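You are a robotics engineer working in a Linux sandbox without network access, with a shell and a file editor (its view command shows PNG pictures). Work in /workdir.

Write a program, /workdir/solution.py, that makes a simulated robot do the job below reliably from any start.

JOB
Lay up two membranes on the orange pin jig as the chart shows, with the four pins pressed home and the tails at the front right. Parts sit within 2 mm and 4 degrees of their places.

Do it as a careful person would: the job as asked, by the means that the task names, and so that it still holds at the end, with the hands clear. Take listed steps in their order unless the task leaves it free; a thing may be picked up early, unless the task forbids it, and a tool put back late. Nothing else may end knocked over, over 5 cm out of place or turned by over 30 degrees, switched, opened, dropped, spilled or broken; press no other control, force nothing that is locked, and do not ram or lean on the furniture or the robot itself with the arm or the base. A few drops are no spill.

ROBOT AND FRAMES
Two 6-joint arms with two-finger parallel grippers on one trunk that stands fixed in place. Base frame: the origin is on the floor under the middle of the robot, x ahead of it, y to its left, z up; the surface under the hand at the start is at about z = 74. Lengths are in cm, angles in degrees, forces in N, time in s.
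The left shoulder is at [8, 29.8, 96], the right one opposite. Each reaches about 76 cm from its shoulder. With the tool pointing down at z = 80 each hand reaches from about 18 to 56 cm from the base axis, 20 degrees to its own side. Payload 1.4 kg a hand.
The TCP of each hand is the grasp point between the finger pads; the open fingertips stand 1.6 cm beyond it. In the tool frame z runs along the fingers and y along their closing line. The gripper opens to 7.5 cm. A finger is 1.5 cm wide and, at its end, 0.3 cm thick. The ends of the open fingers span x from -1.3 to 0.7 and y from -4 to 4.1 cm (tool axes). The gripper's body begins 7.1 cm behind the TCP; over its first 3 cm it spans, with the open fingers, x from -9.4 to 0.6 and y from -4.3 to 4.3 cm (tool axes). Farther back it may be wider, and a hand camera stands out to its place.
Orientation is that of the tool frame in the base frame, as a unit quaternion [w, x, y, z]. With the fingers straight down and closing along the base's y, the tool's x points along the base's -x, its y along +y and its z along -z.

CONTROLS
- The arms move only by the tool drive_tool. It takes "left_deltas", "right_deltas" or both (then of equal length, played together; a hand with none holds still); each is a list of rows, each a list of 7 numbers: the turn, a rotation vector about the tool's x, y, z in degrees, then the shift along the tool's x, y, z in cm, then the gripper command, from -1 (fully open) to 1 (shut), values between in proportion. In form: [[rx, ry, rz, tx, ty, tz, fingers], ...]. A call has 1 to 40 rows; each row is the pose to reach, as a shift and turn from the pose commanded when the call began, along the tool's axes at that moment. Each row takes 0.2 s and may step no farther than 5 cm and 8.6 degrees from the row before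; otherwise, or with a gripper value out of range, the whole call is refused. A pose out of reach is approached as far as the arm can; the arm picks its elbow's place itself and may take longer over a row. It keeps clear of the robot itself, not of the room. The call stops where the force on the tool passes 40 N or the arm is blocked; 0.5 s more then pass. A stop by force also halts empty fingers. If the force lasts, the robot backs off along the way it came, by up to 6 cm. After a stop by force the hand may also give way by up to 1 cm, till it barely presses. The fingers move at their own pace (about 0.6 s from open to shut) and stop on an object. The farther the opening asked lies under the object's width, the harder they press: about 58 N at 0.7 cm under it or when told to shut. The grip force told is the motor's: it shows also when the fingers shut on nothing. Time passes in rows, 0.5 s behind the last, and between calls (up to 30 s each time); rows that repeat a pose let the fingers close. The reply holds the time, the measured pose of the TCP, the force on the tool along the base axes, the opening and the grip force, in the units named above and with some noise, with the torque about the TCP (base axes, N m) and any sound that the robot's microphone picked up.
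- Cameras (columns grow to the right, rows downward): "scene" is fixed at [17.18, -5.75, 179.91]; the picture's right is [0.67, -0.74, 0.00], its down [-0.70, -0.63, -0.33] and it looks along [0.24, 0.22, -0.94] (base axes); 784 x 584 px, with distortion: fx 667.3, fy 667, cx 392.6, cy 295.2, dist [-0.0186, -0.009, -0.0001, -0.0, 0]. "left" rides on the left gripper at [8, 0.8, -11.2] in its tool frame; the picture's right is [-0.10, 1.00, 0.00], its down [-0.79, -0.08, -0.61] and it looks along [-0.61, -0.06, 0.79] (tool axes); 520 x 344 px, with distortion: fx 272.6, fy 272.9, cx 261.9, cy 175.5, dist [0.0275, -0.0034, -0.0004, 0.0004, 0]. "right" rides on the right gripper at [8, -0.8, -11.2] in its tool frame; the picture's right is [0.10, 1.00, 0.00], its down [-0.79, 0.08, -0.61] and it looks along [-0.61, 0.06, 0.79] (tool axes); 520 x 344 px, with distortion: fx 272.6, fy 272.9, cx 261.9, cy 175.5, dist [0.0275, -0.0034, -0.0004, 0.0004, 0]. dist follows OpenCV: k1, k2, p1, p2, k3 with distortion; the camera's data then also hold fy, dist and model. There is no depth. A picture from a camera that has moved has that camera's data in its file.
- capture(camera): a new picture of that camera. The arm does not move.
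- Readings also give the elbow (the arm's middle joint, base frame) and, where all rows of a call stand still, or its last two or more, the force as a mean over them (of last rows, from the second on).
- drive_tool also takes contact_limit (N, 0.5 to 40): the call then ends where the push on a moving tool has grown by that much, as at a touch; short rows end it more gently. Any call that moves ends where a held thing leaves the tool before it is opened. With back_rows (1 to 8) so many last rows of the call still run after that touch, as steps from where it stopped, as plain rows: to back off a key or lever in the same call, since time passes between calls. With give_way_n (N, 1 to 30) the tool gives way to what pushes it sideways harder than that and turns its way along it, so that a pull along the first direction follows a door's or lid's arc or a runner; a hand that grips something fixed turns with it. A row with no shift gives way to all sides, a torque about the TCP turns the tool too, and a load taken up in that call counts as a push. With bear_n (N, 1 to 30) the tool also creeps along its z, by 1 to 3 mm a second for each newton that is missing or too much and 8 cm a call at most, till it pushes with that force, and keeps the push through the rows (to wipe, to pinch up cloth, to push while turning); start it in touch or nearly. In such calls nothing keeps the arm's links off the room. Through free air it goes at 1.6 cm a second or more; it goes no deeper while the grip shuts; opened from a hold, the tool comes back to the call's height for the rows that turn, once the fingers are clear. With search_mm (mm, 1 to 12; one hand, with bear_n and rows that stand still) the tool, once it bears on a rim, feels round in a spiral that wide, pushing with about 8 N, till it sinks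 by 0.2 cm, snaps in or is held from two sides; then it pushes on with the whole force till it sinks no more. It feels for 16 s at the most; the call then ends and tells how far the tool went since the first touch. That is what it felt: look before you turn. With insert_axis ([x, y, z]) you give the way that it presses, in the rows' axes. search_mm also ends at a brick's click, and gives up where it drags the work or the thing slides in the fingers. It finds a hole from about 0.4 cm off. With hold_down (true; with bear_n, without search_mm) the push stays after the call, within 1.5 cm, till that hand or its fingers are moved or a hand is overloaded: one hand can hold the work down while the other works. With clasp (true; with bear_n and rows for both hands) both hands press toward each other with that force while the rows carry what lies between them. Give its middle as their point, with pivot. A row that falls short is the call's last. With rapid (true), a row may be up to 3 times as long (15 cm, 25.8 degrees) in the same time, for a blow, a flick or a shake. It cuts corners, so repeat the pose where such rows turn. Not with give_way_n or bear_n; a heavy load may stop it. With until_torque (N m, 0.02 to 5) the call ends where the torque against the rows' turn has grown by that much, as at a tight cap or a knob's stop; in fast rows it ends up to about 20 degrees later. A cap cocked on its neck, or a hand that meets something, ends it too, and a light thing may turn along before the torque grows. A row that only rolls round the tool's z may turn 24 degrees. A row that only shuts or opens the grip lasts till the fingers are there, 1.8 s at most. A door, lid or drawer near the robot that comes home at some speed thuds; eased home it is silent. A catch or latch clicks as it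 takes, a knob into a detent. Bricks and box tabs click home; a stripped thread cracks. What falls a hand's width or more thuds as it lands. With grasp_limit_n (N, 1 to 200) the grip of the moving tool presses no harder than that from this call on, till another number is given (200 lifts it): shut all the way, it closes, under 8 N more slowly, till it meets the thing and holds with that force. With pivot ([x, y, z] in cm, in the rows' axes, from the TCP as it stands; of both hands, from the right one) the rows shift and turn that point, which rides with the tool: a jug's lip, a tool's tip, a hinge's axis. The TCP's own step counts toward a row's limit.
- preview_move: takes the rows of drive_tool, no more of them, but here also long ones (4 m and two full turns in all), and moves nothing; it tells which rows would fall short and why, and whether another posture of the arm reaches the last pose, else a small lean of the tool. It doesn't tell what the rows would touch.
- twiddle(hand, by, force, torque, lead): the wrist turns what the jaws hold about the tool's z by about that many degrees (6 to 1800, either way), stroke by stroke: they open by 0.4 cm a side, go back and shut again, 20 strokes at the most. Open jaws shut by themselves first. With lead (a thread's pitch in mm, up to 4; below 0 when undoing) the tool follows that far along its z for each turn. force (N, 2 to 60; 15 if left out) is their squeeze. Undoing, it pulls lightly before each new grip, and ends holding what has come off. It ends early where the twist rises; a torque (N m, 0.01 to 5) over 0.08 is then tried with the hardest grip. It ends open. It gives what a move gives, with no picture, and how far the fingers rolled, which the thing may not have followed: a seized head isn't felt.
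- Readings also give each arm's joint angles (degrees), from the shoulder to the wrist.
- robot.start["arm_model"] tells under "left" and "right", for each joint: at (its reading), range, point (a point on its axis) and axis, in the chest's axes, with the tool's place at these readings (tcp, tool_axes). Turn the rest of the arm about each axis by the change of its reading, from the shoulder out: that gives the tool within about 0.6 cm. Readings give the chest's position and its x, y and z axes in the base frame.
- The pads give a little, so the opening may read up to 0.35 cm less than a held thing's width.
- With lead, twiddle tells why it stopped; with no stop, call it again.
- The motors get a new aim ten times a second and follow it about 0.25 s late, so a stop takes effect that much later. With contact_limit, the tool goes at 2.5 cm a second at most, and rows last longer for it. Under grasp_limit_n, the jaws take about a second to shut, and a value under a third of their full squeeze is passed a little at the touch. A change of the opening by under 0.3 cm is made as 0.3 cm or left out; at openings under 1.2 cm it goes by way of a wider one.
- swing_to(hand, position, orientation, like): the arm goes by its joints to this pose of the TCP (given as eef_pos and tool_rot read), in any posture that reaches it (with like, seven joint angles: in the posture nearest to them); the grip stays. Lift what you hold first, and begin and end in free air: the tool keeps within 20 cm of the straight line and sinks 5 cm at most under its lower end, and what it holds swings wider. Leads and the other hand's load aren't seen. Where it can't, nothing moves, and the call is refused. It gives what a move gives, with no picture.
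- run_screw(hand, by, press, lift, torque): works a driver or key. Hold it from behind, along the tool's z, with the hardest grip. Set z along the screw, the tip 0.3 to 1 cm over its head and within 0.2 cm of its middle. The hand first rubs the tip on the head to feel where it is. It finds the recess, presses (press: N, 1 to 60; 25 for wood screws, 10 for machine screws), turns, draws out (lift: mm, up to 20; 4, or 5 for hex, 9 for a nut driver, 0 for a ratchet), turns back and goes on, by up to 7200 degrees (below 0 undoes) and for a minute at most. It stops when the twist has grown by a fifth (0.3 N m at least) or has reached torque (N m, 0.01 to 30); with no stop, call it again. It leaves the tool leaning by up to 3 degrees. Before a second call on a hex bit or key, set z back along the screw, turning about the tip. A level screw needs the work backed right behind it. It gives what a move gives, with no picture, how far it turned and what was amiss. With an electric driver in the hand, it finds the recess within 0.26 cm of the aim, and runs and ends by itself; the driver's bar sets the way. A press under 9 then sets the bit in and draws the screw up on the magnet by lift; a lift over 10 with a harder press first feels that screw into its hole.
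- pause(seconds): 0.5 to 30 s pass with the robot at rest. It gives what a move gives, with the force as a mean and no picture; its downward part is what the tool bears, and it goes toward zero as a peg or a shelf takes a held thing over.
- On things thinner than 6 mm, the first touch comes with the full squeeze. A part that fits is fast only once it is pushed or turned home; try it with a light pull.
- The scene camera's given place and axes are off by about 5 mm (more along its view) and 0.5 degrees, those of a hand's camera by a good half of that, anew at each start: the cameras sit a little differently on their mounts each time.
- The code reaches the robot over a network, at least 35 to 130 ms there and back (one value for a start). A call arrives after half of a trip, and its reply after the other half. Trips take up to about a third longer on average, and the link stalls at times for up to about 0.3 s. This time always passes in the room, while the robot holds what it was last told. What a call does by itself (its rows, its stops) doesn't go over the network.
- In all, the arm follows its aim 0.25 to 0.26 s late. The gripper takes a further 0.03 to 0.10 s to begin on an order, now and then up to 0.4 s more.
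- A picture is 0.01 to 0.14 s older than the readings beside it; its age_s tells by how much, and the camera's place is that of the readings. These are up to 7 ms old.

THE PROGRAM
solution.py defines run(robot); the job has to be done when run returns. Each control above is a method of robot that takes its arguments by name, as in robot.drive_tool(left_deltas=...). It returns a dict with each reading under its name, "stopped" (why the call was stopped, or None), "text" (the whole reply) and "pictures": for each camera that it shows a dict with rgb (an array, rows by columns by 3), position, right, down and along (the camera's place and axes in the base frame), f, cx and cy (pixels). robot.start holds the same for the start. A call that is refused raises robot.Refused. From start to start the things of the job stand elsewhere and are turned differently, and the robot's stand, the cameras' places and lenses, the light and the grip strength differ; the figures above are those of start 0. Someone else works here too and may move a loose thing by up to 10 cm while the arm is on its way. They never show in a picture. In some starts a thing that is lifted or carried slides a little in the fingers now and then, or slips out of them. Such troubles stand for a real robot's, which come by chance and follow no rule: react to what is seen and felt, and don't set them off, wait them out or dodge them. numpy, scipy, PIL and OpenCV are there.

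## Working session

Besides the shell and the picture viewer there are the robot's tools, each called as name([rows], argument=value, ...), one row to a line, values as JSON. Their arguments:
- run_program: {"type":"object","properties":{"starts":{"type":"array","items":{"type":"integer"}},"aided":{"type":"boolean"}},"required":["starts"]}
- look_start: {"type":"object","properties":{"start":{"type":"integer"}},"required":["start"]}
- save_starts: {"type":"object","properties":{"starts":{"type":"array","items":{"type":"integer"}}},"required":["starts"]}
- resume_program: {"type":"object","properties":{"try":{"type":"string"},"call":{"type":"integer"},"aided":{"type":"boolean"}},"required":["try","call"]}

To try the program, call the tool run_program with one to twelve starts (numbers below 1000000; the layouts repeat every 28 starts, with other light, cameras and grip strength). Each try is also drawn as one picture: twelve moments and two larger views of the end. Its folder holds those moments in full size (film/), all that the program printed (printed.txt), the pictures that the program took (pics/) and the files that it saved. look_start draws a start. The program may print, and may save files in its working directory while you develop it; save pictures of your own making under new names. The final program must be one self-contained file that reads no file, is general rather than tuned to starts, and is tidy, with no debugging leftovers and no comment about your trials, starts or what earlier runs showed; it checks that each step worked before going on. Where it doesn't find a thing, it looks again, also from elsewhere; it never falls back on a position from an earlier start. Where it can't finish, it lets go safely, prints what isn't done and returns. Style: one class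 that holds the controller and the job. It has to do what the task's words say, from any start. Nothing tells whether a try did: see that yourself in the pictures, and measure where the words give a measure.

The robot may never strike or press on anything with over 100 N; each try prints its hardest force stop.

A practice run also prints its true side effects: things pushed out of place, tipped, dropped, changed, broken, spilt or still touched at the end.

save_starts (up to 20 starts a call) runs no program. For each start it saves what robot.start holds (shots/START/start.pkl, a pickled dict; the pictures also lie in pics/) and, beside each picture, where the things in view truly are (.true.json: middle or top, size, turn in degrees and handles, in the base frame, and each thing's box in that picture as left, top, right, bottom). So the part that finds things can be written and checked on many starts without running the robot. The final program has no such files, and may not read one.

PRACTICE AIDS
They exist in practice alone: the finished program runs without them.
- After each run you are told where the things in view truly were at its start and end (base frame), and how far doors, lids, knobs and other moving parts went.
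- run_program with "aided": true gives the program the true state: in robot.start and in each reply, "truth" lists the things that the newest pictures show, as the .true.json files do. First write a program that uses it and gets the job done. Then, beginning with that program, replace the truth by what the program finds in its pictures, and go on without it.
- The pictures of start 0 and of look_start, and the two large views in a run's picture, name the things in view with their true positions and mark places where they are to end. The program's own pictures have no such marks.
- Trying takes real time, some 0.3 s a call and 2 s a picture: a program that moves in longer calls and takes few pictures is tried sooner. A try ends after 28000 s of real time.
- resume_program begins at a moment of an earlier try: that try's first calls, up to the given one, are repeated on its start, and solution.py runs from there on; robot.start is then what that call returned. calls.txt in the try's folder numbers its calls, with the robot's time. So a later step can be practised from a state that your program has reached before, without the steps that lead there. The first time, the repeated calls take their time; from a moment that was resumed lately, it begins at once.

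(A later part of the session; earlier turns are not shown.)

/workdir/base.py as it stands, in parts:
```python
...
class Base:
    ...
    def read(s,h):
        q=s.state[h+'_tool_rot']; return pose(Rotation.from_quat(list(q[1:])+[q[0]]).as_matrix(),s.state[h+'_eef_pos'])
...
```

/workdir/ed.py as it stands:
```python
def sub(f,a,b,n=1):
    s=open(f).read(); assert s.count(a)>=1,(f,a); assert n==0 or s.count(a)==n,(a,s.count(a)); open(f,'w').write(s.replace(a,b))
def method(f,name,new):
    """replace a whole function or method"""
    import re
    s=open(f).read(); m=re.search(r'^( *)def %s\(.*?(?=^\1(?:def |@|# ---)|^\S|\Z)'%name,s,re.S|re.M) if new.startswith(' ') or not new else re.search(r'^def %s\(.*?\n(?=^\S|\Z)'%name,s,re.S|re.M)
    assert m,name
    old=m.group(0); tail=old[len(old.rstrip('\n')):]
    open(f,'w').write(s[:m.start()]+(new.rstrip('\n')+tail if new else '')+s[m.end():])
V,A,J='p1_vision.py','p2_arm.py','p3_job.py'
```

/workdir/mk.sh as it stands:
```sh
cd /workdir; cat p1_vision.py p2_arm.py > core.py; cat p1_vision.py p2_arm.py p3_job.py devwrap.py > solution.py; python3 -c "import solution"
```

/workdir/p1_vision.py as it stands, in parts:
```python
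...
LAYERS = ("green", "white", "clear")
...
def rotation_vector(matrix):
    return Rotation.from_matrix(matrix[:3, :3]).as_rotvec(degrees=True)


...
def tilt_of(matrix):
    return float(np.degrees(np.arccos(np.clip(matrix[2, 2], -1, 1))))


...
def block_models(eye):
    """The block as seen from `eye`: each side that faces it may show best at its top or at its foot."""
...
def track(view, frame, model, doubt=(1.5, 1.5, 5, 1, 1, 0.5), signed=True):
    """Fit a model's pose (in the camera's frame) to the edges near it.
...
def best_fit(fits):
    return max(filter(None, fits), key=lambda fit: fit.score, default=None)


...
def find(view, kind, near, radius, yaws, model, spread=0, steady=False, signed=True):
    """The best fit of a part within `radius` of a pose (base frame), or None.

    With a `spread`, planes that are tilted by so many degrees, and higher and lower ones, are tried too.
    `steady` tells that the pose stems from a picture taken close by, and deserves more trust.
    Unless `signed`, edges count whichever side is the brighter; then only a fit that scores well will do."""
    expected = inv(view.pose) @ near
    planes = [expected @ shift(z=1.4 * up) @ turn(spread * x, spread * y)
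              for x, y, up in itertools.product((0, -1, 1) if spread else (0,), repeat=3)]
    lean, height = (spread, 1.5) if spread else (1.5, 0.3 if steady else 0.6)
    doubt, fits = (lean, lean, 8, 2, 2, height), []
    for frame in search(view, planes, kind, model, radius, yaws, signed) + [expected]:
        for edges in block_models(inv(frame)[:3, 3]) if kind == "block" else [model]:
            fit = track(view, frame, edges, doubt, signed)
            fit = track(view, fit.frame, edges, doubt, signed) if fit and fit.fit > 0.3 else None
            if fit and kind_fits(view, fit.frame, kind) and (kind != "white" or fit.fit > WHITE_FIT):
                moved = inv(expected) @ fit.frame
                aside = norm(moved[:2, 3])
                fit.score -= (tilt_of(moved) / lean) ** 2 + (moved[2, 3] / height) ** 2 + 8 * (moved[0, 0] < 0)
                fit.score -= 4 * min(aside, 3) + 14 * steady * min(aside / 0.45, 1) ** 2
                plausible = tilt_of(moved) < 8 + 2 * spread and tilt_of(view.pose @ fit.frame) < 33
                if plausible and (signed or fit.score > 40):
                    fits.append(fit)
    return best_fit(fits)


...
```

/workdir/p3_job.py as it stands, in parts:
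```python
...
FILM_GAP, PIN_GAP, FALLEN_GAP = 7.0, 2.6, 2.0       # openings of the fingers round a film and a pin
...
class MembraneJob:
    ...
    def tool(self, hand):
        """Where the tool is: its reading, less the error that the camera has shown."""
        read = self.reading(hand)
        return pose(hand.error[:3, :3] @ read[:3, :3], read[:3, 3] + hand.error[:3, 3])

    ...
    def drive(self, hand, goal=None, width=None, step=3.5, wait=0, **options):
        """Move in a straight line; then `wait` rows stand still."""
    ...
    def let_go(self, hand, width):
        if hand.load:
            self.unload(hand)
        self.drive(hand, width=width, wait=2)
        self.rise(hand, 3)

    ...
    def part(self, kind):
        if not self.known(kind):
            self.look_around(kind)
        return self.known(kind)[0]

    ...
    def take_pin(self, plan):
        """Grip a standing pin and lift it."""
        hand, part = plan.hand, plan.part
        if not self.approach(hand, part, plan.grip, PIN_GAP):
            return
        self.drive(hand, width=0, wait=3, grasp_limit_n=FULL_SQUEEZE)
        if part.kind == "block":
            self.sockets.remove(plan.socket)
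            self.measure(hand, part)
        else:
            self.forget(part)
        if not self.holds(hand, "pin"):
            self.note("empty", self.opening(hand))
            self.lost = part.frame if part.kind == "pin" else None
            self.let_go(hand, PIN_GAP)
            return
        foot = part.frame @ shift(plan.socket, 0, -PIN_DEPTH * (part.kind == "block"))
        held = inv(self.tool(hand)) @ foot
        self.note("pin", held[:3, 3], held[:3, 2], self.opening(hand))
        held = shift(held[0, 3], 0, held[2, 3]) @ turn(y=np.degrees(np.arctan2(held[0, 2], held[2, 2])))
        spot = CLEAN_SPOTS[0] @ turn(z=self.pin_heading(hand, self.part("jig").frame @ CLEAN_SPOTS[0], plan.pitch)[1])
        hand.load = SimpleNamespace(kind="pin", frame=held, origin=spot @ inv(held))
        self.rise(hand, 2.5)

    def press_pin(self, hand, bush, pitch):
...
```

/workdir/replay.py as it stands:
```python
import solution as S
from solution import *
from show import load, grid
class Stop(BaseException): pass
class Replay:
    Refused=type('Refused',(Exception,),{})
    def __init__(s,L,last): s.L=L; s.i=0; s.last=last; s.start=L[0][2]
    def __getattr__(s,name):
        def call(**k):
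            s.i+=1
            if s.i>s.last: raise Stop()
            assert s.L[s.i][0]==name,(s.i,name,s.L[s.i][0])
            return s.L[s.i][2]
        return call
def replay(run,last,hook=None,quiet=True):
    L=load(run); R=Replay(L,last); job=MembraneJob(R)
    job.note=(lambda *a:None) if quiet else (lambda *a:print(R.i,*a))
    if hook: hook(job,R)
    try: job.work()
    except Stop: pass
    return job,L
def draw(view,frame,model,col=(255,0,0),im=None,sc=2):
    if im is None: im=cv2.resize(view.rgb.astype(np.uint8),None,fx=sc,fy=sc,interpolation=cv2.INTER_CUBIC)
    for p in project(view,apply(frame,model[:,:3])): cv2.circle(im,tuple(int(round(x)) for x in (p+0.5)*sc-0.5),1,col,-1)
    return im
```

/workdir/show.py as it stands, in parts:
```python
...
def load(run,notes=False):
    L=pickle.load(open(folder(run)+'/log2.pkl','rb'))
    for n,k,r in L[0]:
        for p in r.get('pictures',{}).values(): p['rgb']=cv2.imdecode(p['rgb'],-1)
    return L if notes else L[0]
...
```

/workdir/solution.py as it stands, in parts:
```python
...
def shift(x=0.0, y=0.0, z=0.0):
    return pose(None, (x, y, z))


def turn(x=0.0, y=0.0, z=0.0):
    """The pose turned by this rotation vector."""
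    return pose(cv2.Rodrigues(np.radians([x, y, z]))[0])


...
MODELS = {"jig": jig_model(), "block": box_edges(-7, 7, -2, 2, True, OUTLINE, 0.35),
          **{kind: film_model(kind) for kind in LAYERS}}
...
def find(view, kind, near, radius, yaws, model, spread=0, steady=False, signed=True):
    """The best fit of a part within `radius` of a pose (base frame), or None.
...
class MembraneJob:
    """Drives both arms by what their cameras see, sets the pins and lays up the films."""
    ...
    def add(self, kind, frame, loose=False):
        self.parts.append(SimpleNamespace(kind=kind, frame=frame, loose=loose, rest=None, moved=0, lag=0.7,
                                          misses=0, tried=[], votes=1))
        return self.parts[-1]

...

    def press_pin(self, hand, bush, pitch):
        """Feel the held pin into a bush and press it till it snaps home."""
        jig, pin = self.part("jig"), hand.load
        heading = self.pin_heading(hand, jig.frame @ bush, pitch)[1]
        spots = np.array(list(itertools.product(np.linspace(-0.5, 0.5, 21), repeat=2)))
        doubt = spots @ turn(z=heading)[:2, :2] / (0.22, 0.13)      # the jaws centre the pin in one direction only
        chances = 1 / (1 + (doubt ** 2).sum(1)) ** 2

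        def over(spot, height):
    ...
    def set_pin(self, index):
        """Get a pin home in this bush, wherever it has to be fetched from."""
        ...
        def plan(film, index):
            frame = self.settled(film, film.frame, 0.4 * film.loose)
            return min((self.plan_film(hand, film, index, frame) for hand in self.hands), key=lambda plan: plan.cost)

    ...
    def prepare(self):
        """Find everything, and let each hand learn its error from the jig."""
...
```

View /workdir/pics/a.png

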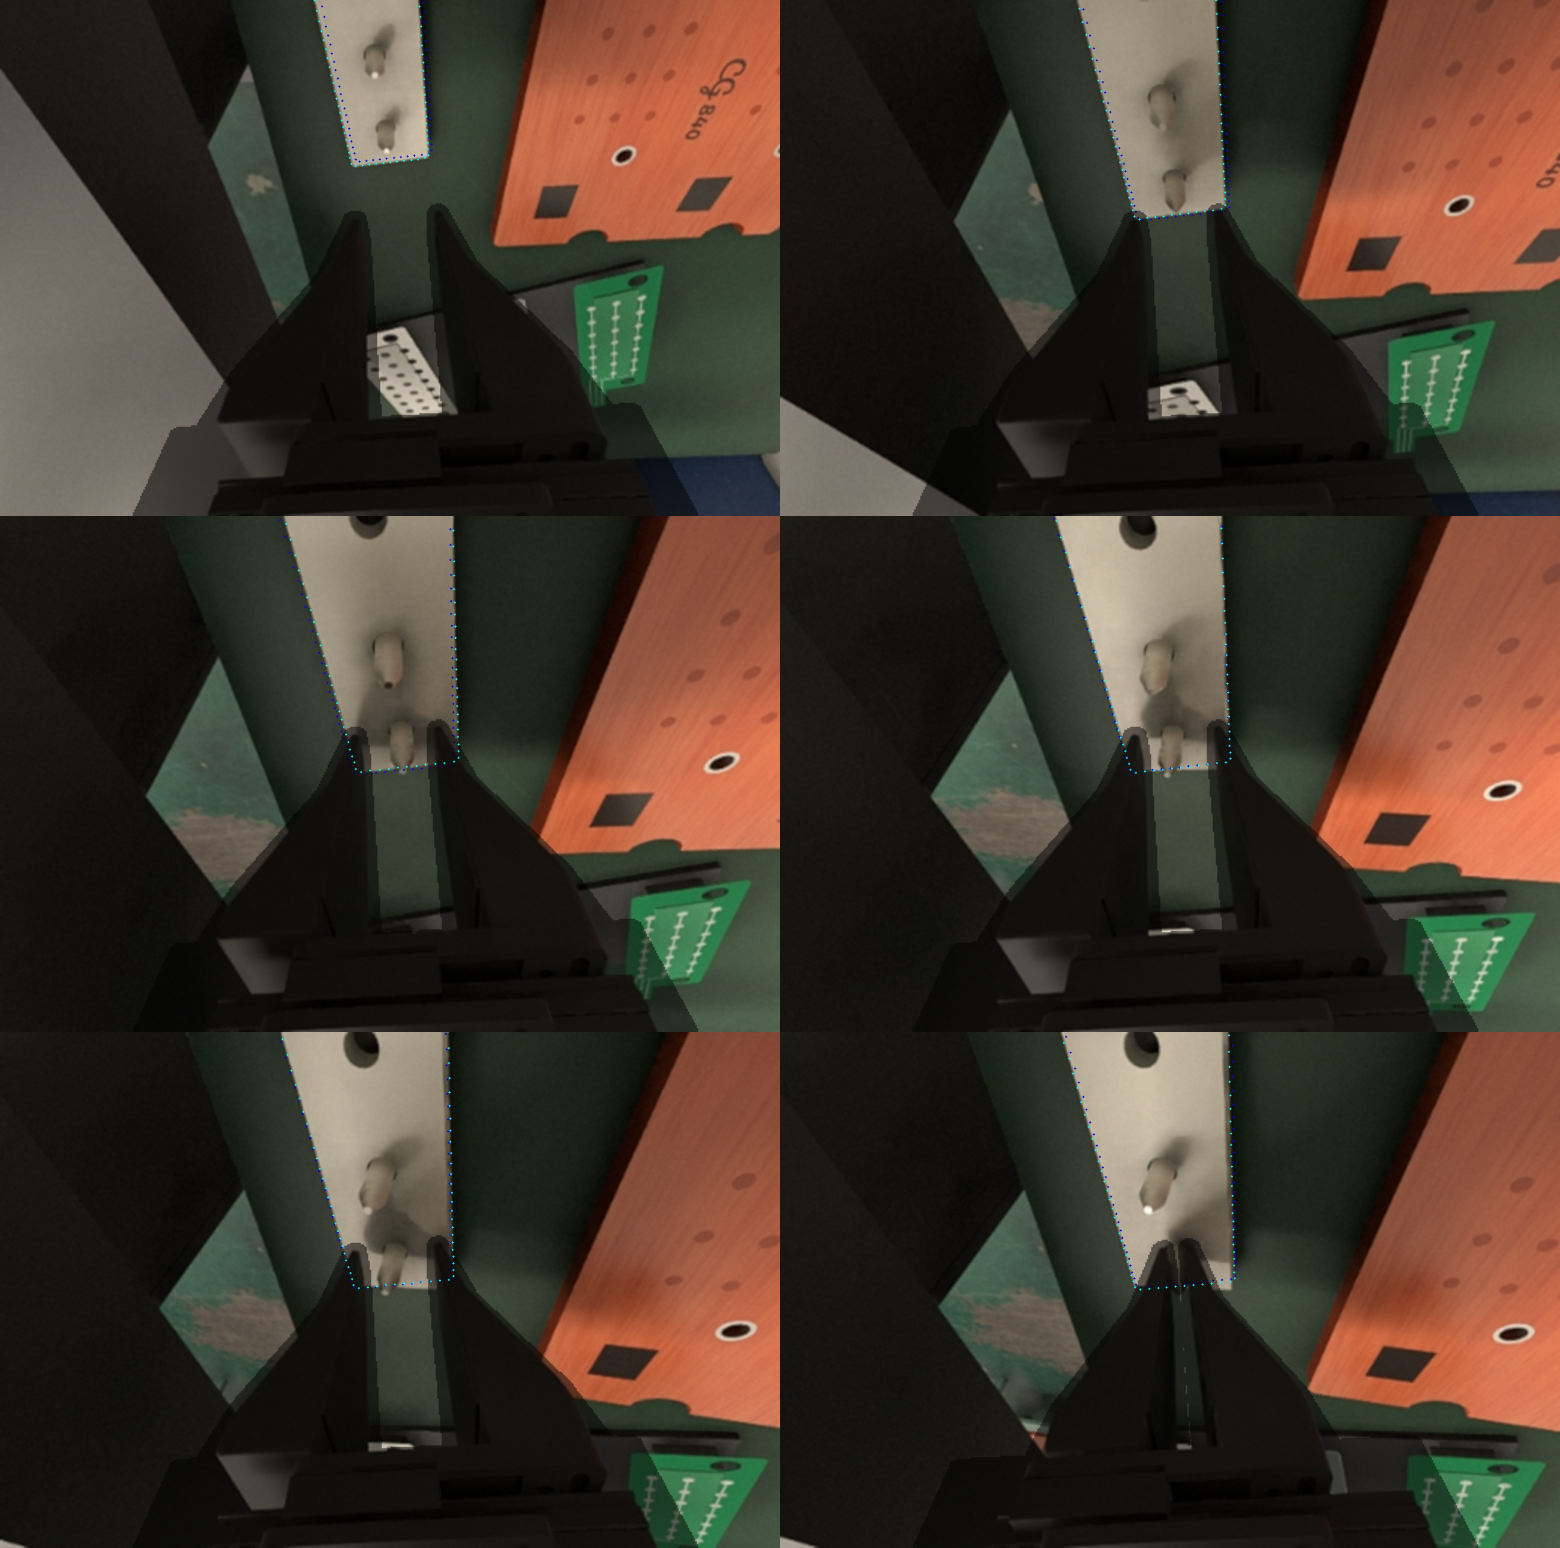

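```bash
cd /workdir; cat > t96.py <<'E'
from replay import *
import glob,pickle
rows=[]
for f in sorted(glob.glob('runs/05[5-9]*/log2.pkl')+glob.glob('runs/06*/log2.pkl')):
    L,N=pickle.load(open(f,'rb'))
    t=np.array([[tilt_of(e) for e,_ in n[2]] for n in N])
    i=t.max(1).argmax(); rows.append((t.max(),f.split('/')[1],N[i][0]))
rows.sort(reverse=True); print([(round(a,1),b,c) for a,b,c in rows[:12]], np.median([r[0] for r in rows]))
E
python3 t96.py; grep -E "^[0-9]+ measure (left|right) (block|jig)" runs/05[5-9]*/out.txt runs/06*/out.txt | awk '{for(i=1;i<=NF;i++) if($i=="tilt" && $(i+1)>4.4 && substr($1,index($1,":")+1)+0>25) print $1,$4,$6,$8,$(i+1)}' | sed 's/runs.//; s/.out.txt//' | tr '\n' ';'
```

```text
[(np.float64(13.9), '068_start1052', 45), (np.float64(9.8), '056_start114', 352), (np.float64(8.6), '063_start184', 57), (np.float64(8.3), '068_start1064', 321), (np.float64(8.2), '059_start140', 251), (np.float64(8.2), '057_start123', 47), (np.float64(8.1), '055_start112', 265), (np.float64(7.8), '068_start1029', 303), (np.float64(7.5), '056_start142', 205), (np.float64(7.3), '062_start171', 28), (np.float64(7.1), '058_start139', 170), (np.float64(7.1), '055_start115', 26)] 4.327028444731492
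055_start112:180 jig 1.00 327 5.8;056_start114:350 jig 0.96 70 5.4;056_start114:352 jig 0.91 94 4.8;057_start123:64 block 0.78 99 5.8;057_start123:103 jig 1.00 168 5.2;057_start123:273 jig 0.96 347 5.8;057_start123:539 block 0.69 89 5.9;057_start123:542 jig 1.00 209 6.3;059_start140:251 jig 0.90 198 5.9;059_start140:274 jig 0.90 165 4.5;059_start140:285 jig 0.87 470 4.5;060_start151:299 jig 0.95 300 6.1;063_start184:53 block 0.82 50 6.4;063_start184:57 block 0.82 56 7.9;068_start1052:39 block 0.86 50 6.4;068_start1052:41 block 0.83 48 5.0;068_start1064:100 jig 0.98 241 4.8;
```

```bash
cd /workdir; cp -r old11 old12; cp p1_vision.py p2_arm.py p3_job.py old12/; cat > t97.py <<'E'
from replay import *
keep={}
def hook(job,R):
    r0=job.rise
    def rise(hand,h):
        keep['f']=inv(job.tool(hand))@job.part('block').frame; r0(hand,h)
    job.rise=rise
    s0=job.see
    def see(hand,*a):
        view=s0(hand,*a)
        if R.i in (20,49,52):
            frame=view.tool@keep['f']
            fit=best_fit([track(view,frame,e,(3,3,2,.3,.3,.5)) for e in block_models(inv(frame)[:3,3])])
            print(R.i,fit and (fit.fit,fit.hit.sum(),(inv(frame)@fit.frame)[:3,3],rotation_vector(inv(frame)@fit.frame)))
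        return view
    job.see=see
replay('68_1052',53,hook)
E
python3 t97.py
python3 - <<'E'
from ed import *
sub(V,'''                fit.score -= 4 * min(aside, 3) + 14 * steady * min(aside / 0.45, 1) ** 2
''','''                fit.score -= 4 * min(aside, 3) + 14 * steady * min(aside / 0.45, 1) ** 2
                fit.score -= 2.5 * spread * (kind not in LAYERS)        # the jig and the block lie level
''')
sub(J,'''        hand.load = SimpleNamespace(kind="pin", frame=held, origin=spot @ inv(held))
        self.rise(hand, 2.5)
''','''        hand.load, gripped = SimpleNamespace(kind="pin", frame=held, origin=spot @ inv(held)), self.tool(hand)
        self.rise(hand, 2.5)
        if hand.load and part.kind == "block" and self.block_hangs(hand, inv(gripped) @ part.frame):
            self.drive(hand, gripped, step=0.6, wait=1)
            self.let_go(hand, PIN_GAP)

    def block_hangs(self, hand, place):
        """Whether the block is still at this place in the tool's frame, hanging on a jammed pin."""
        view = self.see(hand)
        frame = view.tool @ place
        fit = best_fit([track(view, frame, edges, (3, 3, 2, 0.3, 0.3, 0.5))
                        for edges in block_models(inv(frame)[:3, 3])])
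        self.note("hangs", fit and ("%.2f" % fit.fit, fit.hit.sum(), (inv(frame) @ fit.frame)[:3, 3]))
        return bool(fit) and fit.fit > 0.75 and norm((fit.frame - frame)[:3, 3]) < 1
''')
E
sh mk.sh; grep -vE "measure (left|right)|load |holes|pecked|survey" runs/068_start1066/out.txt | cut -c1-150 | sed -n '8,75p'
```

```text
20 (np.float64(0.1774193548387097), np.int64(11), array([ 0.1 , -0.  ,  0.11]), array([ 0.84, -1.83,  1.22]))
49 (np.float64(0.576271186440678), np.int64(34), array([-0.32,  1.1 ,  0.48]), array([ -2.45,   2.17, -13.32]))
52 None
47 pin plan 1 block left 10 -1.7 0.5
55 approached 2 0.09 0.04 [ 0.07 -0.62 -0.08] False [-1.7, -0.5, 2.9]
57 pin [ 0.34 -0.07  3.02] [-0.18 -0.   -0.98] 0.65
73 over bush [0. 0.] [0.09 0.11 0.19]
   # 78 drive_tool ['the left tool went since the first touch: [0.01, 0.0, -0.61]', 'heard: snap', 'stopped in row 10 (left hand): it sank and bears a
79 pressed True [-0.01  0.   -1.04]
81 pin plan 2 block right 28 5.1 2.7
89 approached 2 0.07 0.16 [ 0.58 -0.25  0.33] False [-0.6, 0.8, 2.0]
91 empty 0.0
93 pin plan 2 block right 28 -5.1 2.2
100 approached 2 0.08 0.05 [-0.35  0.13 -0.11] False [0.2, -0.7, 1.4]
102 pin [0.65 0.02 2.81] [-0.46 -0.   -0.89] 0.65
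110 over bush [0. 0.] [0.04 0.06 0.26]
   # 113 drive_tool ['the right tool went since the first touch: [-0.01, -0.01, -0.65]', 'heard: snap', 'stopped in row 10 (right hand): it sank and b
114 pressed True [ 0.01  0.02 -1.03]
120 stray [36.53 -9.47 74.  ] 0.53
128 examine pin [0.76 0.31] [36.6 -9.5 74. ] 0
128 pin plan 3 pin left 20 0 1.0
131 measure pin 0.56 [37.27 -9.87 74.  ] 0
133 measure pin 0.64 [37.15 -9.6  74.  ] 0
135 measure pin 0.50 [37.1  -9.52 74.  ] 0
135 approached 2 -0.05 0.14 [ 0.26 -0.36  0.06] False [-0.7, 0.2, 1.5]
136 pin [0.64 0.17 2.85] [-0.35 -0.   -0.94] 0.65
144 over bush [0. 0.] [-0.04 -0.06  0.46]
158 over bush [0.05 0.05] [0.05 0.   0.34]
166 over bush [-0.05  0.05] [0.03 0.04 0.37]
182 over bush [-0.1  -0.15] [-0.08 -0.15  0.04]
   # 187 drive_tool ['the left tool went since the first touch: [0.0, -0.14, -0.02]']
188 pressed False [-0.17 -0.37  0.03]
200 over bush [-0.1  -0.15] [ 0.02 -0.39  0.25]
206 over bush [0.05 0.  ] [-0.03 -0.05  0.19]
222 over bush [-0.15 -0.15] [-0.1  -0.01  0.04]
238 over bush [0.15 0.  ] [ 0.16 -0.14  0.34]
   # 243 drive_tool ['the left tool went since the first touch: [-0.04, -0.15, -0.03]']
244 pressed False [ 0.19 -0.06  0.02]
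252 over bush [0.15 0.2 ] [0.14 0.13 0.24]
262 over bush [-0.05  0.15] [0.01 0.2  0.45]
272 over bush [0.15 0.25] [0.21 0.25 0.34]
282 over bush [-0.05 -0.2 ] [-0.04 -0.12  0.35]
   # 287 drive_tool ['the left tool went since the first touch: [-0.03, -0.14, -0.06]']
288 pressed False [-0.14 -0.29  0.  ]
296 over bush [0.15 0.3 ] [0.13 0.32 0.14]
   # 299 drive_tool ['the left tool went since the first touch: [-0.02, 0.02, -0.66]', 'heard: snap', 'stopped in row 10 (left hand): it sank and bear
300 pressed True [ 0.25  0.39 -1.  ]
308 block plan right [ 0.75 -0.    0.71] 3.227966435357351
314 approached 2 0.09 0.05 [-0.06  0.16 -0.22] False [0.4, -0.9, 1.3]
327 haul [-12.15   1.85] 171
327 stroke jig left [ 11.27 -10.13   0.69] [-11.96   2.86] 3.4
335 approached 2 -0.06 0.06 [-0.05  0.06 -0.04] False [0.1, 0.5, 1.7]
336   force [7.2, -0.5, 1.3]
338 pull [-3.82 -0.46  0.  ] 15.9
338 haul [-7.95  2.24] 154
338 stroke jig left [ 10.99 -10.41   0.85] [-12.27  -0.82] 1.0
345 approached 2 0.01 0.10 [-0.1  -0.15  0.07] False [-0.9, -0.1, 2.6]
346   force [5.6, -1.3, -1.3]
348 pull [-3.19 -2.02  0.  ] 14.8
348 haul [-4.62  3.83] 139
348 stroke jig right [-14.33   0.57   0.69] [-2.99  8.81] 3.4
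356 approached 2 0.11 0.19 [ 0.16 -0.52  0.22] False [0.4, -0.4, 1.2]
357   force [-2.3, -6.4, 4.4]
359 pull [-2.89  3.92  0.  ] 6.5
359 haul [-2.86 -1.3 ] 133
359 stroke jig left [  0.41 -10.7    0.85] [-4.71 -2.46] 2.4
367 approached 2 -0.09 0.06 [0.24 0.03 0.13] False [0.5, 0.3, 2.7]
368   force [4.3, 2.2, 1.1]
370 pull [-1.38 -1.56  0.  ] 4.5
370 haul [-0.69  0.85] 128
370 stroke jig right [-10.13  11.27   0.69] [10.72  6.02] 4.7
```

```bash
cd /workdir; cat > jam.py <<'E'

# ---- practice only: the first two pins are first gripped with the hand rolled, to make them jam
_take=MembraneJob.take_pin
def take_pin(self,plan):
    done=self.__dict__.setdefault('jammed',set())
    if len(self.pins)<2 and len(self.pins) not in done and plan.part.kind=='block':
        done.add(len(self.pins))
        w=shift(plan.socket,0,0.5)
        plan.grip=w@turn(x=13*(-1)**len(self.pins))@inv(w)@plan.grip
        self.note('ROLLED')
    _take(self,plan)
MembraneJob.take_pin=take_pin
def work(self):
    self.prepare()
    for index in range(4): self.set_pin(index)
MembraneJob.work=work
E
sh mk.sh; cat jam.py >> solution.py; python3 -c "import solution"
```

```text
(no output)
```

run_program(starts=[1052,1054,1002], aided=true)

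```text
start 1052: the program ran to its end; ended at 142 s after 118 calls; force stops 0; side effects: none; picture: runs/069_start1052/film.png
truly, at the start (base frame, cm): pin jig middle [38.5, 9.0, 74.6], turned -90.0 degrees; clear keypad film middle [21.9, 37.1, 76.0], turned -96.0 degrees; green keypad film middle [30.9, 36.2, 76.0], turned -96.0 degrees; white spacer film middle [40.0, 37.2, 76.0], turned -96.0 degrees; white spacer film middle [24.1, -20.8, 76.0], turned -71.0 degrees; clear keypad film middle [33.2, -19.7, 76.0], turned -71.0 degrees; green keypad film middle [41.7, -16.8, 76.0], turned -71.0 degrees; register pin middle [22.2, 14.7, 75.7], turned -85.0 degrees; register pin middle [22.5, 11.3, 75.7], turned -85.0 degrees; register pin middle [22.8, 7.9, 75.7], turned -85.0 degrees; register pin middle [23.1, 4.5, 75.7], turned -85.0 degrees; film rest middle [32.6, -17.9, 75.0], turned -71.0 degrees; pin block middle [22.7, 9.6, 74.6], turned -85.0 degrees; film rest middle [31.1, 38.1, 75.0], turned -96.0 degrees; lay-up chart middle [60.8, 15.3, 87.3], turned -90.0 degrees
truly, at the end (base frame, cm): pin jig middle [38.5, 9.0, 74.6], turned -90.0 degrees; clear keypad film middle [21.9, 37.1, 76.0], turned -96.0 degrees; green keypad film middle [30.9, 36.2, 76.0], turned -96.0 degrees; white spacer film middle [40.0, 37.2, 76.0], turned -96.0 degrees; white spacer film middle [24.1, -20.8, 76.0], turned -71.0 degrees; clear keypad film middle [33.2, -19.7, 76.0], turned -71.0 degrees; green keypad film middle [41.7, -16.8, 76.0], turned -71.0 degrees; register pin middle [35.6, 2.3, 75.7], turned -87.0 degrees; register pin middle [44.0, 2.3, 75.7], turned -46.0 degrees; film rest middle [31.1, 38.1, 75.0], turned -96.0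 degrees; film rest middle [32.6, -17.9, 75.0], turned -71.0 degrees; pin block middle [22.4, 9.6, 74.6], turned -85.0 degrees; digital scale middle [54.8, -75.0, 96.9], turned -90.0 degrees
Not done: green films to lay: 2; white films to lay: 2; clear films to lay: 2

start 1054: the program ran to its end; ended at 169 s after 137 calls; force stops 0; side effects: none; picture: runs/069_start1054/film.png
truly, at the start (base frame, cm): pin jig middle [43.5, 14.0, 74.6], turned -90.0 degrees; clear keypad film middle [34.4, 41.6, 76.0], turned -74.0 degrees; green keypad film middle [43.1, 44.0, 76.0], turned -74.0 degrees; white spacer film middle [51.2, 48.3, 76.0], turned -74.0 degrees; white spacer film middle [37.2, -11.0, 76.0], turned -102.0 degrees; clear keypad film middle [45.6, -14.8, 76.0], turned -102.0 degrees; green keypad film middle [54.4, -16.8, 76.0], turned -102.0 degrees; register pin middle [30.4, 18.9, 75.7], turned -102.0 degrees; register pin middle [29.7, 15.6, 75.7], turned -102.0 degrees; register pin middle [29.0, 12.2, 75.7], turned -102.0 degrees; register pin middle [28.3, 8.9, 75.7], turned -102.0 degrees; pin block middle [29.4, 13.9, 74.6], turned -102.0 degrees; film rest middle [42.5, 45.9, 75.0], turned -74.0 degrees; film rest middle [46.0, -13.0, 75.0], turned -102.0 degrees; digital scale middle [59.8, -70.0, 96.9], turned -90.0 degrees; lay-up chart middle [70.5, 21.7, 87.3], turned -90.0 degrees
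truly, at the end (base frame, cm): pin jig middle [43.5, 14.0, 74.6], turned -90.0 degrees; clear keypad film middle [34.4, 41.6, 76.0], turned -74.0 degrees; green keypad film middle [43.1, 44.0, 76.0], turned -74.0 degrees; white spacer film middle [51.2, 48.3, 76.0], turned -74.0 degrees; white spacer film middle [37.2, -11.0, 76.0], turned -102.0 degrees; clear keypad film middle [45.6, -14.8, 76.0], turned -102.0 degrees; green keypad film middle [54.4, -16.8, 76.0], turned -102.0 degrees; register pin middle [49.0, 23.1, 75.7], turned -64.0 degrees; register pin middle [49.0, 7.3, 75.7], turned -80.0 degrees; register pin middle [40.6, 23.1, 75.7], turned -58.0 degrees; register pin middle [40.6, 7.3, 75.7], turned -76.0 degrees; film rest middle [42.5, 45.9, 75.0], turned -74.0 degrees; pin block middle [29.4, 14.0, 74.6], turned -102.0 degrees; digital scale middle [59.8, -70.0, 96.9], turned -90.0 degrees; door lever middle [3.9, 82.2, 102.1], turned to -0.0 degrees (shut 0.0, open 40.0); film rest middle [46.0, -13.0, 75.0], turned -102.0 degrees
truly, parts that move: door lever turns from 0 (shut) to 40 (open) degrees: -0 at the start, -0 to -0 on the way, -0 at the end
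Not done: green films to lay: 2; white films to lay: 2; clear films to lay: 2

start 1002: the program ran to its end; ended at 169 s after 147 calls; force stops 2, the hardest at 63 N; side effects: none; picture: runs/069_start1002/film.png
truly, at the start (base frame, cm): pin jig middle [48.5, 4.0, 74.6], turned -90.0 degrees; clear keypad film middle [41.3, 36.0, 76.0], turned -114.0 degrees; green keypad film middle [49.5, 32.3, 76.0], turned -114.0 degrees; white spacer film middle [58.5, 30.4, 76.0], turned -114.0 degrees; white spacer film middle [40.1, -22.3, 76.0], turned -121.0 degrees; clear keypad film middle [46.8, -28.5, 76.0], turned -121.0 degrees; green keypad film middle [54.6, -33.1, 76.0], turned -121.0 degrees; register pin middle [31.6, 5.0, 75.7], turned -73.0 degrees; register pin middle [32.6, 1.7, 75.7], turned -73.0 degrees; register pin middle [33.7, -1.5, 75.7], turned -73.0 degrees; register pin middle [34.7, -4.8, 75.7], turned -73.0 degrees; pin block middle [33.1, 0.1, 74.6], turned -73.0 degrees; film rest middle [47.8, -26.8, 75.0], turned -121.0 degrees; film rest middle [50.3, 34.1, 75.0], turned -114.0 degrees
truly, at the end (base frame, cm): pin jig middle [48.5, 4.0, 74.6], turned -90.0 degrees; clear keypad film middle [41.3, 36.0, 76.0], turned -114.0 degrees; green keypad film middle [49.5, 32.3, 76.0], turned -114.0 degrees; white spacer film middle [58.5, 30.4, 76.0], turned -114.0 degrees; white spacer film middle [40.1, -22.3, 76.0], turned -121.0 degrees; clear keypad film middle [46.8, -28.5, 76.0], turned -121.0 degrees; green keypad film middle [54.6, -33.1, 76.0], turned -121.0 degrees; register pin middle [54.0, 13.1, 75.7], turned -108.0 degrees; register pin middle [45.6, 13.1, 75.7], turned -107.0 degrees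; register pin middle [45.6, -2.7, 75.7], turned -54.0 degrees; register pin middle [54.0, -2.7, 75.7], turned -71.0 degrees; film rest middle [50.3, 34.1, 75.0], turned -114.0 degrees; film rest middle [47.8, -26.8, 75.0], turned -121.0 degrees
Not done: green films to lay: 2; white films to lay: 2; clear films to lay: 2
```

```bash
cd /workdir; for f in runs/069*/out.txt; do echo $f; grep -E "ROLLED|hangs|pin plan|pressed|examine|failed|Stopped|empty|slipped" $f | cut -c1-110; done
```

```text
runs/069_start1002/out.txt
9 pin plan 0 block left 20 -5.1 1.2
9 ROLLED
19 pin plan 0 block left 20 -5.1 1.2
30 hangs ('0.32', np.int64(36), array([ 0.13, -0.37,  0.22]))
45 pressed True [ 0.03  0.04 -1.11]
47 pin plan 1 block right 28 5.1 2.1
47 ROLLED
61 hangs ('0.22', np.int64(24), array([ 0.1 ,  0.74, -0.31]))
78 pressed True [-0.02  0.04 -1.08]
80 pin plan 2 block left 10 -1.7 0.7
92 hangs ('0.27', np.int64(31), array([-0.09,  0.56, -0.18]))
107 pressed True [ 0.01 -0.01 -1.04]
109 pin plan 3 block right 10 1.7 0.4
121 hangs ('0.38', np.int64(44), array([ 0.09, -1.25,  1.27]))
142 pressed True [-0.02  0.03 -1.03]
runs/069_start1052/out.txt
8 pin plan 0 block left 10 -1.7 0.8
8 ROLLED
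10 pin plan 0 block left 10 5.1 0.8
20 hangs ('0.43', np.int64(29), array([ 0.35, -0.15,  0.58]))
31 pressed True [-0.01 -0.06 -0.98]
33 pin plan 1 block left 10 -1.7 0.8
33 ROLLED
46 hangs ('0.70', np.int64(53), array([-0.46,  0.03,  0.01]))
63 pressed True [-0.   -0.   -0.98]
65 pin plan 2 block left 10 1.7 0.8
76 hangs ('1.00', np.int64(72), array([-0.06, -0.12, -2.19]))
87 pressed True [ 0.01  0.   -0.94]
89 pin plan 3 block left 0 -5.1 1.3
100 hangs ('0.70', np.int64(53), array([-0.71, -0.37,  0.97]))
113 pressed True [-0.04 -0.03 -0.96]
runs/069_start1054/out.txt
13 pin plan 0 block left 10 5.1 0.2
13 ROLLED
23 hangs ('0.57', np.int64(58), array([0.56, 0.34, 0.8 ]))
34 pressed True [ 0.   -0.01 -1.07]
36 pin plan 1 block left 10 1.7 0.3
36 ROLLED
47 hangs ('0.23', np.int64(24), array([ 0.12, -0.08,  0.14]))
60 pressed True [-0.04 -0.04 -1.02]
62 pin plan 2 block left 10 -1.7 0.4
73 hangs ('0.49', np.int64(47), array([-0.35,  0.65,  0.49]))
98 pressed True [-0.01 -0.03 -1.04]
100 pin plan 3 block left 10 -5.1 0.4
113 hangs ('0.44', np.int64(31), array([-0.14,  0.67,  1.12]))
132 pressed True [-0.02  0.02 -1.05]
```

```bash
cd /workdir; python3 - <<'E'
from ed import *
s=open(J).read() if isinstance(J,str) else None
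a=s.index('        if hand.load and part.kind == "block" and self.block_hangs'); b=s.index('    def press_pin')
s=s[:a]+'''        if hand.load and part.kind == "block" and self.block_hangs(hand, part, self.tool(hand) @ inv(gripped)):
            self.drive(hand, gripped, step=0.6, wait=1)
            self.let_go(hand, PIN_GAP)

    def block_hangs(self, hand, block, lift):
        """Whether the block has come up on a jammed pin that was lifted so."""
        view = self.see(hand)
        fit = best_fit([find(view, "block", frame, (2, 2), [-8, -4, 0, 4, 8], MODELS["block"])
                        for frame in (block.frame, lift @ block.frame)])
        self.note("hangs", fit and ("%.2f" % fit.fit, fit.hit.sum(), (view.pose @ fit.frame - block.frame)[:3, 3]), (lift @ block.frame - block.frame)[:3, 3])
        return bool(fit) and fit.fit > 0.7 and (view.pose @ fit.frame - block.frame)[2, 3] > 1.5

'''+s[b:]
open(J,'w').write(s)
E
sh mk.sh; cat > t98.py <<'E'
from replay import *
for run,last in (('69_1052',105),('69_1054',115)):
    L=load(run); R=Replay(L,last)
    exec(open('jam.py').read(),vars(S)) if not hasattr(S,'_take') else 0
    job=MembraneJob(R); job.note=lambda *a:print(R.i,*a) if a[0]=='hangs' else 0
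    try: job.work()
    except Stop: pass
E
python3 t98.py; sed -i 's/fit.score -= 2.5 \* spread/fit.score -= 0 * spread/' solution.py; sed -n '/^def work/,$p' jam.py >> solution.py; python3 -c "import solution"
```

```text
20 hangs ('0.94', np.int64(61), array([ 0.01, -0.03,  0.12])) [-0.07  0.06  2.46]
46 hangs ('0.98', np.int64(83), array([ 0.01,  0.05, -0.  ])) [0.04 0.04 2.36]
76 hangs ('1.00', np.int64(72), array([0.09, 0.1 , 0.07])) [0.22 0.06 2.27]
100 hangs ('0.99', np.int64(89), array([-0.08, -0.09,  0.04])) [-0.17  0.01  2.23]
23 hangs ('0.92', np.int64(104), array([-0.03,  0.03,  0.14])) [-0.08  0.15  2.34]
47 hangs ('0.94', np.int64(116), array([0.03, 0.01, 0.08])) [0.04 0.12 2.29]
73 hangs ('0.97', np.int64(98), array([-0.15, -0.1 ,  0.13])) [-0.12 -0.04  2.41]
113 hangs ('1.00', np.int64(79), array([ 0.03, -0.05,  0.05])) [-0.    0.02  2.42]
```

run_program(starts=[1052], aided=true)

```text
start 1052: the program ran to its end; ended at 142 s after 122 calls; force stops 0; side effects: none; picture: runs/070_start1052/film.png
truly, at the start (base frame, cm): pin jig middle [38.5, 9.0, 74.6], turned -90.0 degrees; clear keypad film middle [21.9, 37.1, 76.0], turned -96.0 degrees; green keypad film middle [30.9, 36.2, 76.0], turned -96.0 degrees; white spacer film middle [40.0, 37.2, 76.0], turned -96.0 degrees; white spacer film middle [24.1, -20.8, 76.0], turned -71.0 degrees; clear keypad film middle [33.2, -19.7, 76.0], turned -71.0 degrees; green keypad film middle [41.7, -16.8, 76.0], turned -71.0 degrees; register pin middle [22.2, 14.7, 75.7], turned -85.0 degrees; register pin middle [22.5, 11.3, 75.7], turned -85.0 degrees; register pin middle [22.8, 7.9, 75.7], turned -85.0 degrees; register pin middle [23.1, 4.5, 75.7], turned -85.0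 degrees; film rest middle [32.6, -17.9, 75.0], turned -71.0 degrees; pin block middle [22.7, 9.6, 74.6], turned -85.0 degrees; film rest middle [31.1, 38.1, 75.0], turned -96.0 degrees; lay-up chart middle [60.8, 15.3, 87.3], turned -90.0 degrees
truly, at the end (base frame, cm): pin jig middle [38.5, 9.0, 74.6], turned -90.0 degrees; clear keypad film middle [21.9, 37.1, 76.0], turned -96.0 degrees; green keypad film middle [30.9, 36.2, 76.0], turned -96.0 degrees; white spacer film middle [40.0, 37.2, 76.0], turned -96.0 degrees; white spacer film middle [24.1, -20.8, 76.0], turned -71.0 degrees; clear keypad film middle [33.2, -19.7, 76.0], turned -71.0 degrees; green keypad film middle [41.7, -16.8, 76.0], turned -71.0 degrees; register pin middle [35.6, 2.3, 75.7], turned -84.0 degrees; register pin middle [44.0, 2.3, 75.7], turned -32.0 degrees; film rest middle [31.1, 38.1, 75.0], turned -96.0 degrees; film rest middle [32.6, -17.9, 75.0], turned -71.0 degrees; pin block middle [22.6, 9.6, 74.6], turned -85.0 degrees; digital scale middle [54.8, -75.0, 96.9], turned -90.0 degrees
Not done: green films to lay: 2; white films to lay: 2; clear films to lay: 2
```

```bash
cd /workdir; for f in runs/070*/out.txt; do echo $f; grep -E "hangs|pin plan|pressed|examine|failed|Stopped|empty|slipped|tilt [4-9]|tilt 1[0-9]" $f | cut -c1-130; done
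```

```text
runs/070_start1052/out.txt
8 pin plan 0 block left 10 -1.7 0.8
20 hangs ('0.96', np.int64(77), array([ 0.04, -0.05,  0.09])) [0.05 0.07 2.46]
33 pressed True [ 0.01 -0.   -0.96]
35 pin plan 1 block left 10 5.1 0.8
48 hangs ('0.95', np.int64(63), array([-0.07, -0.03,  0.02])) [-0.2  -0.03  2.41]
59 pressed True [-0.05 -0.08 -0.98]
61 pin plan 2 block left 10 1.7 0.8
72 hangs ('1.00', np.int64(73), array([-0.1 , -0.05,  0.08])) [-0.16  0.1   2.31]
85 pressed True [ 0.01 -0.   -0.99]
87 pin plan 3 block left 0 -5.1 1.3
98 hangs ('0.99', np.int64(92), array([-0.03,  0.01,  0.09])) [-0.02  0.01  2.43]
117 pressed True [-0.03 -0.02 -0.99]
```

```bash
cd /workdir; sed -n '44,52p' runs/068_start1052/calls.txt | cut -c1-110; sh mk.sh; sed -i 's/fit.score -= 2.5 \* spread/fit.score -= PEN[0] * spread/' solution.py; sed -n '/^def work/,$p' jam.py >> solution.py; python3 - <<'E'
import pickle,base64,zlib
L=pickle.load(open('runs/068_start1052/log2.pkl','rb'))[0][:46]
print([(i,n) for i,(n,k,r) in enumerate(L)][-4:], L[44][2].get('t'))
open('solution.py','a').write('''
import base64
PEN=[0]
OLD=pickle.loads(base64.b64decode(%r))
for n,k,r in OLD:
    for p in r.get('pictures',{}).values(): p['rgb']=cv2.imdecode(p['rgb'],-1)
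class Hybrid:
    def __init__(s,robot): s.robot=robot; s.Refused=robot.Refused; s.start=OLD[0][2]; s.i=0
    def __getattr__(s,name):
        def call(**k):
            s.i+=1
            if s.i<len(OLD):
                assert OLD[s.i][0]==name,(s.i,name); return OLD[s.i][2]
            PEN[0]=2.5
            return getattr(s.robot,name)(**k)
        return call
_h=MembraneJob.block_hangs
MembraneJob.block_hangs=lambda self,*a: PEN[0] and _h(self,*a)
_run=run
def run(robot): _run(Hybrid(robot))
'''%base64.b64encode(pickle.dumps(L)))
E
ls -la solution.py; python3 -c "import solution"
```

```text
44 64.6 s drive_tool
45 64.7 s capture
46 67.2 s drive_tool
47 68.1 s drive_tool
48 70.6 s drive_tool
49 70.7 s capture
50 72.6 s drive_tool
51 74.0 s drive_tool
52 74.1 s capture
[(42, 'drive_tool'), (43, 'capture'), (44, 'drive_tool'), (45, 'capture')] 64.6
-rw-r--r-- 1 agent agent 7859343 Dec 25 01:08 solution.py
```

resume_program(try="068_start1052", call=45, aided=true)

```text
start 1052: the program ran to its end; ended at 564 s after 380 calls; force stops 0; side effects: none; picture: runs/071_start1052/film.png
truly, at the start (base frame, cm): pin jig middle [38.5, 9.0, 74.6], turned -90.0 degrees; clear keypad film middle [21.9, 37.1, 76.0], turned -96.0 degrees; green keypad film middle [30.9, 36.2, 76.0], turned -96.0 degrees; white spacer film middle [40.0, 37.2, 76.0], turned -96.0 degrees; white spacer film middle [24.1, -20.8, 76.0], turned -71.0 degrees; clear keypad film middle [33.2, -19.7, 76.0], turned -71.0 degrees; green keypad film middle [41.7, -16.8, 76.0], turned -71.0 degrees; register pin middle [22.2, 14.7, 75.7], turned -85.0 degrees; register pin middle [22.5, 11.3, 75.7], turned -85.0 degrees; register pin middle [22.8, 7.9, 75.7], turned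 -85.0 degrees; register pin middle [23.1, 4.5, 75.7], turned -85.0 degrees; film rest middle [32.6, -17.9, 75.0], turned -71.0 degrees; pin block middle [22.7, 9.6, 74.6], turned -85.0 degrees; film rest middle [31.1, 38.1, 75.0], turned -96.0 degrees; lay-up chart middle [60.8, 15.3, 87.3], turned -90.0 degrees
truly, at the end (base frame, cm): pin jig middle [39.7, 9.7, 74.6], turned -86.0 degrees; clear keypad film middle [21.9, 37.1, 76.0], turned -96.0 degrees; green keypad film middle [30.9, 36.2, 76.0], turned -96.0 degrees; white spacer film middle [40.0, 37.2, 76.0], turned -96.0 degrees; white spacer film middle [24.1, -20.8, 76.0], turned -71.0 degrees; clear keypad film middle [33.2, -19.7, 76.0], turned -71.0 degrees; green keypad film middle [41.7, -16.8, 76.0], turned -71.0 degrees; register pin middle [45.6, 3.4, 75.7], turned -120.0 degrees; register pin middle [43.2, 19.3, 75.6], turned 50.0 degrees; film rest middle [31.1, 38.1, 75.0], turned -96.0 degrees; film rest middle [32.6, -17.9, 75.0], turned -71.0 degrees; pin block middle [36.1, 14.0, 75.8], turned -34.0 degrees; digital scale middle [54.8, -75.0, 96.9], turned -90.0 degrees
Stopped: a pin is out of reach
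Not done: pins to press home: 1; green films to lay: 2; white films to lay: 2; clear films to lay: 2
```

```bash
cd /workdir; for f in runs/071*/out.txt; do echo $f; grep -E "hangs|pin plan|pressed|examine|failed|Stopped|empty|slipped|tilt [4-9]|tilt 1[0-9]|Error" $f | cut -c1-150; done; sh mk.sh
```

```text
runs/071_start1052/out.txt
8 pin plan 0 block left 10 -1.7 0.8
30 pressed True [ 0.01 -0.02 -0.93]
32 pin plan 1 block left 10 5.1 0.8
39 measure left block fit 0.86 n 50 [0.89 0.75 0.   0.  ] tilt 6.4 d [0.   0.   0.02] moved [-0.25  0.35  0.  ] 0.5 at [22.65  9.59 75.2 ] -85
41 measure left block fit 0.83 n 48 [0.91 0.54 0.   0.  ] tilt 5.0 d [0.   0.   0.17] moved [0.12 0.23 0.  ] 0.2 at [22.89  9.49 75.2 ] -85
47 hangs ('0.62', np.int64(35), array([-0.07,  2.82,  1.06])) [-0.22  0.13  2.14]
50 measure failed by tilt left jig 0.7083333333333334 13.405094243144228
53 measure failed by tilt left jig 0.8160919540229885 13.671498865683445
55 measure failed by tilt left jig 0.8783382789317508 13.366027259927797
62 measure failed by tilt left jig 0.8512195121951219 13.45855185818525
64 measure failed by tilt left jig 0.8468468468468469 13.379363139966639
66 measure failed by tilt left jig 0.8861111111111111 13.276266783395357
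68 pin plan 1 pin left 10 0 0.0
95 pressed False [ 0.17  0.24 -1.23]
108 pin plan 1 pin left 10 0 -0.5
127 pressed False [-0.1   0.13 -1.21]
140 pin plan 1 pin left 10 0 -0.5
169 pressed False [ 0.09 -0.03 -1.23]
182 pin plan 1 pin left 10 0 -0.5
191 empty 0.0
198 examine fallen [0.13 0.38] [38.91  7.67 75.2 ] -92
207 slipped pin 0.06 [38.88  7.33 77.26]
213 examine fallen [0.01 0.07] [40.58 12.52 75.2 ] 144
217 examine pin [-0.15 -0.17] [38.59 13.29 75.2 ] 0
233 examine pin [-0.17 -0.22] [16.39  0.9  74.  ] 0
241 examine fallen [-0.23  0.22] [16.41 -6.56 74.  ] 30
253 examine pin [-0.02 -0.46] [50.61 30.43 74.  ] -0
265 examine pin [-0.1  -0.46] [50.22 21.78 74.  ] -0
274 examine pin [-0.08 -0.32] [35.72 16.13 75.2 ] -0
279 examine pin [ 0.04 -0.18] [33.72 20.41 75.2 ] -0
279 pin plan 1 block left 10 -5.1 0.3
290 hangs ('0.99', np.int64(120), array([ 0.03, -0.  ,  0.07])) [0.03 0.11 2.41]
311 pressed True [ 0.01  0.02 -1.05]
313 pin plan 2 block left 10 1.7 0.4
324 pin plan 2 block left 10 1.7 0.4
335 hangs ('1.00', np.int64(121), array([ 0.05, -0.03,  0.06])) [0.01 0.17 2.23]
348 pressed True [-0.   -0.04 -1.05]
365 examine fallen [-0.15 -0.13] [16.49 -7.8  74.  ] 24
375 examine fallen [0.09 0.43] [16.44  5.81 74.  ] -76
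385 examine fallen [0.45 0.47] [16.34  6.71 74.  ] 74
393 examine fallen [0.47 0.48] [16.39  6.71 74.  ] 76
403 examine fallen [0.46 0.47] [16.35  6.66 74.  ] 78
413 examine pin [0.46 0.45] [16.92  7.63 74.  ] 0
Stopped: a pin is out of reach
    raise RuntimeError("a pin is out of reach")
RuntimeError: a pin is out of reach
```

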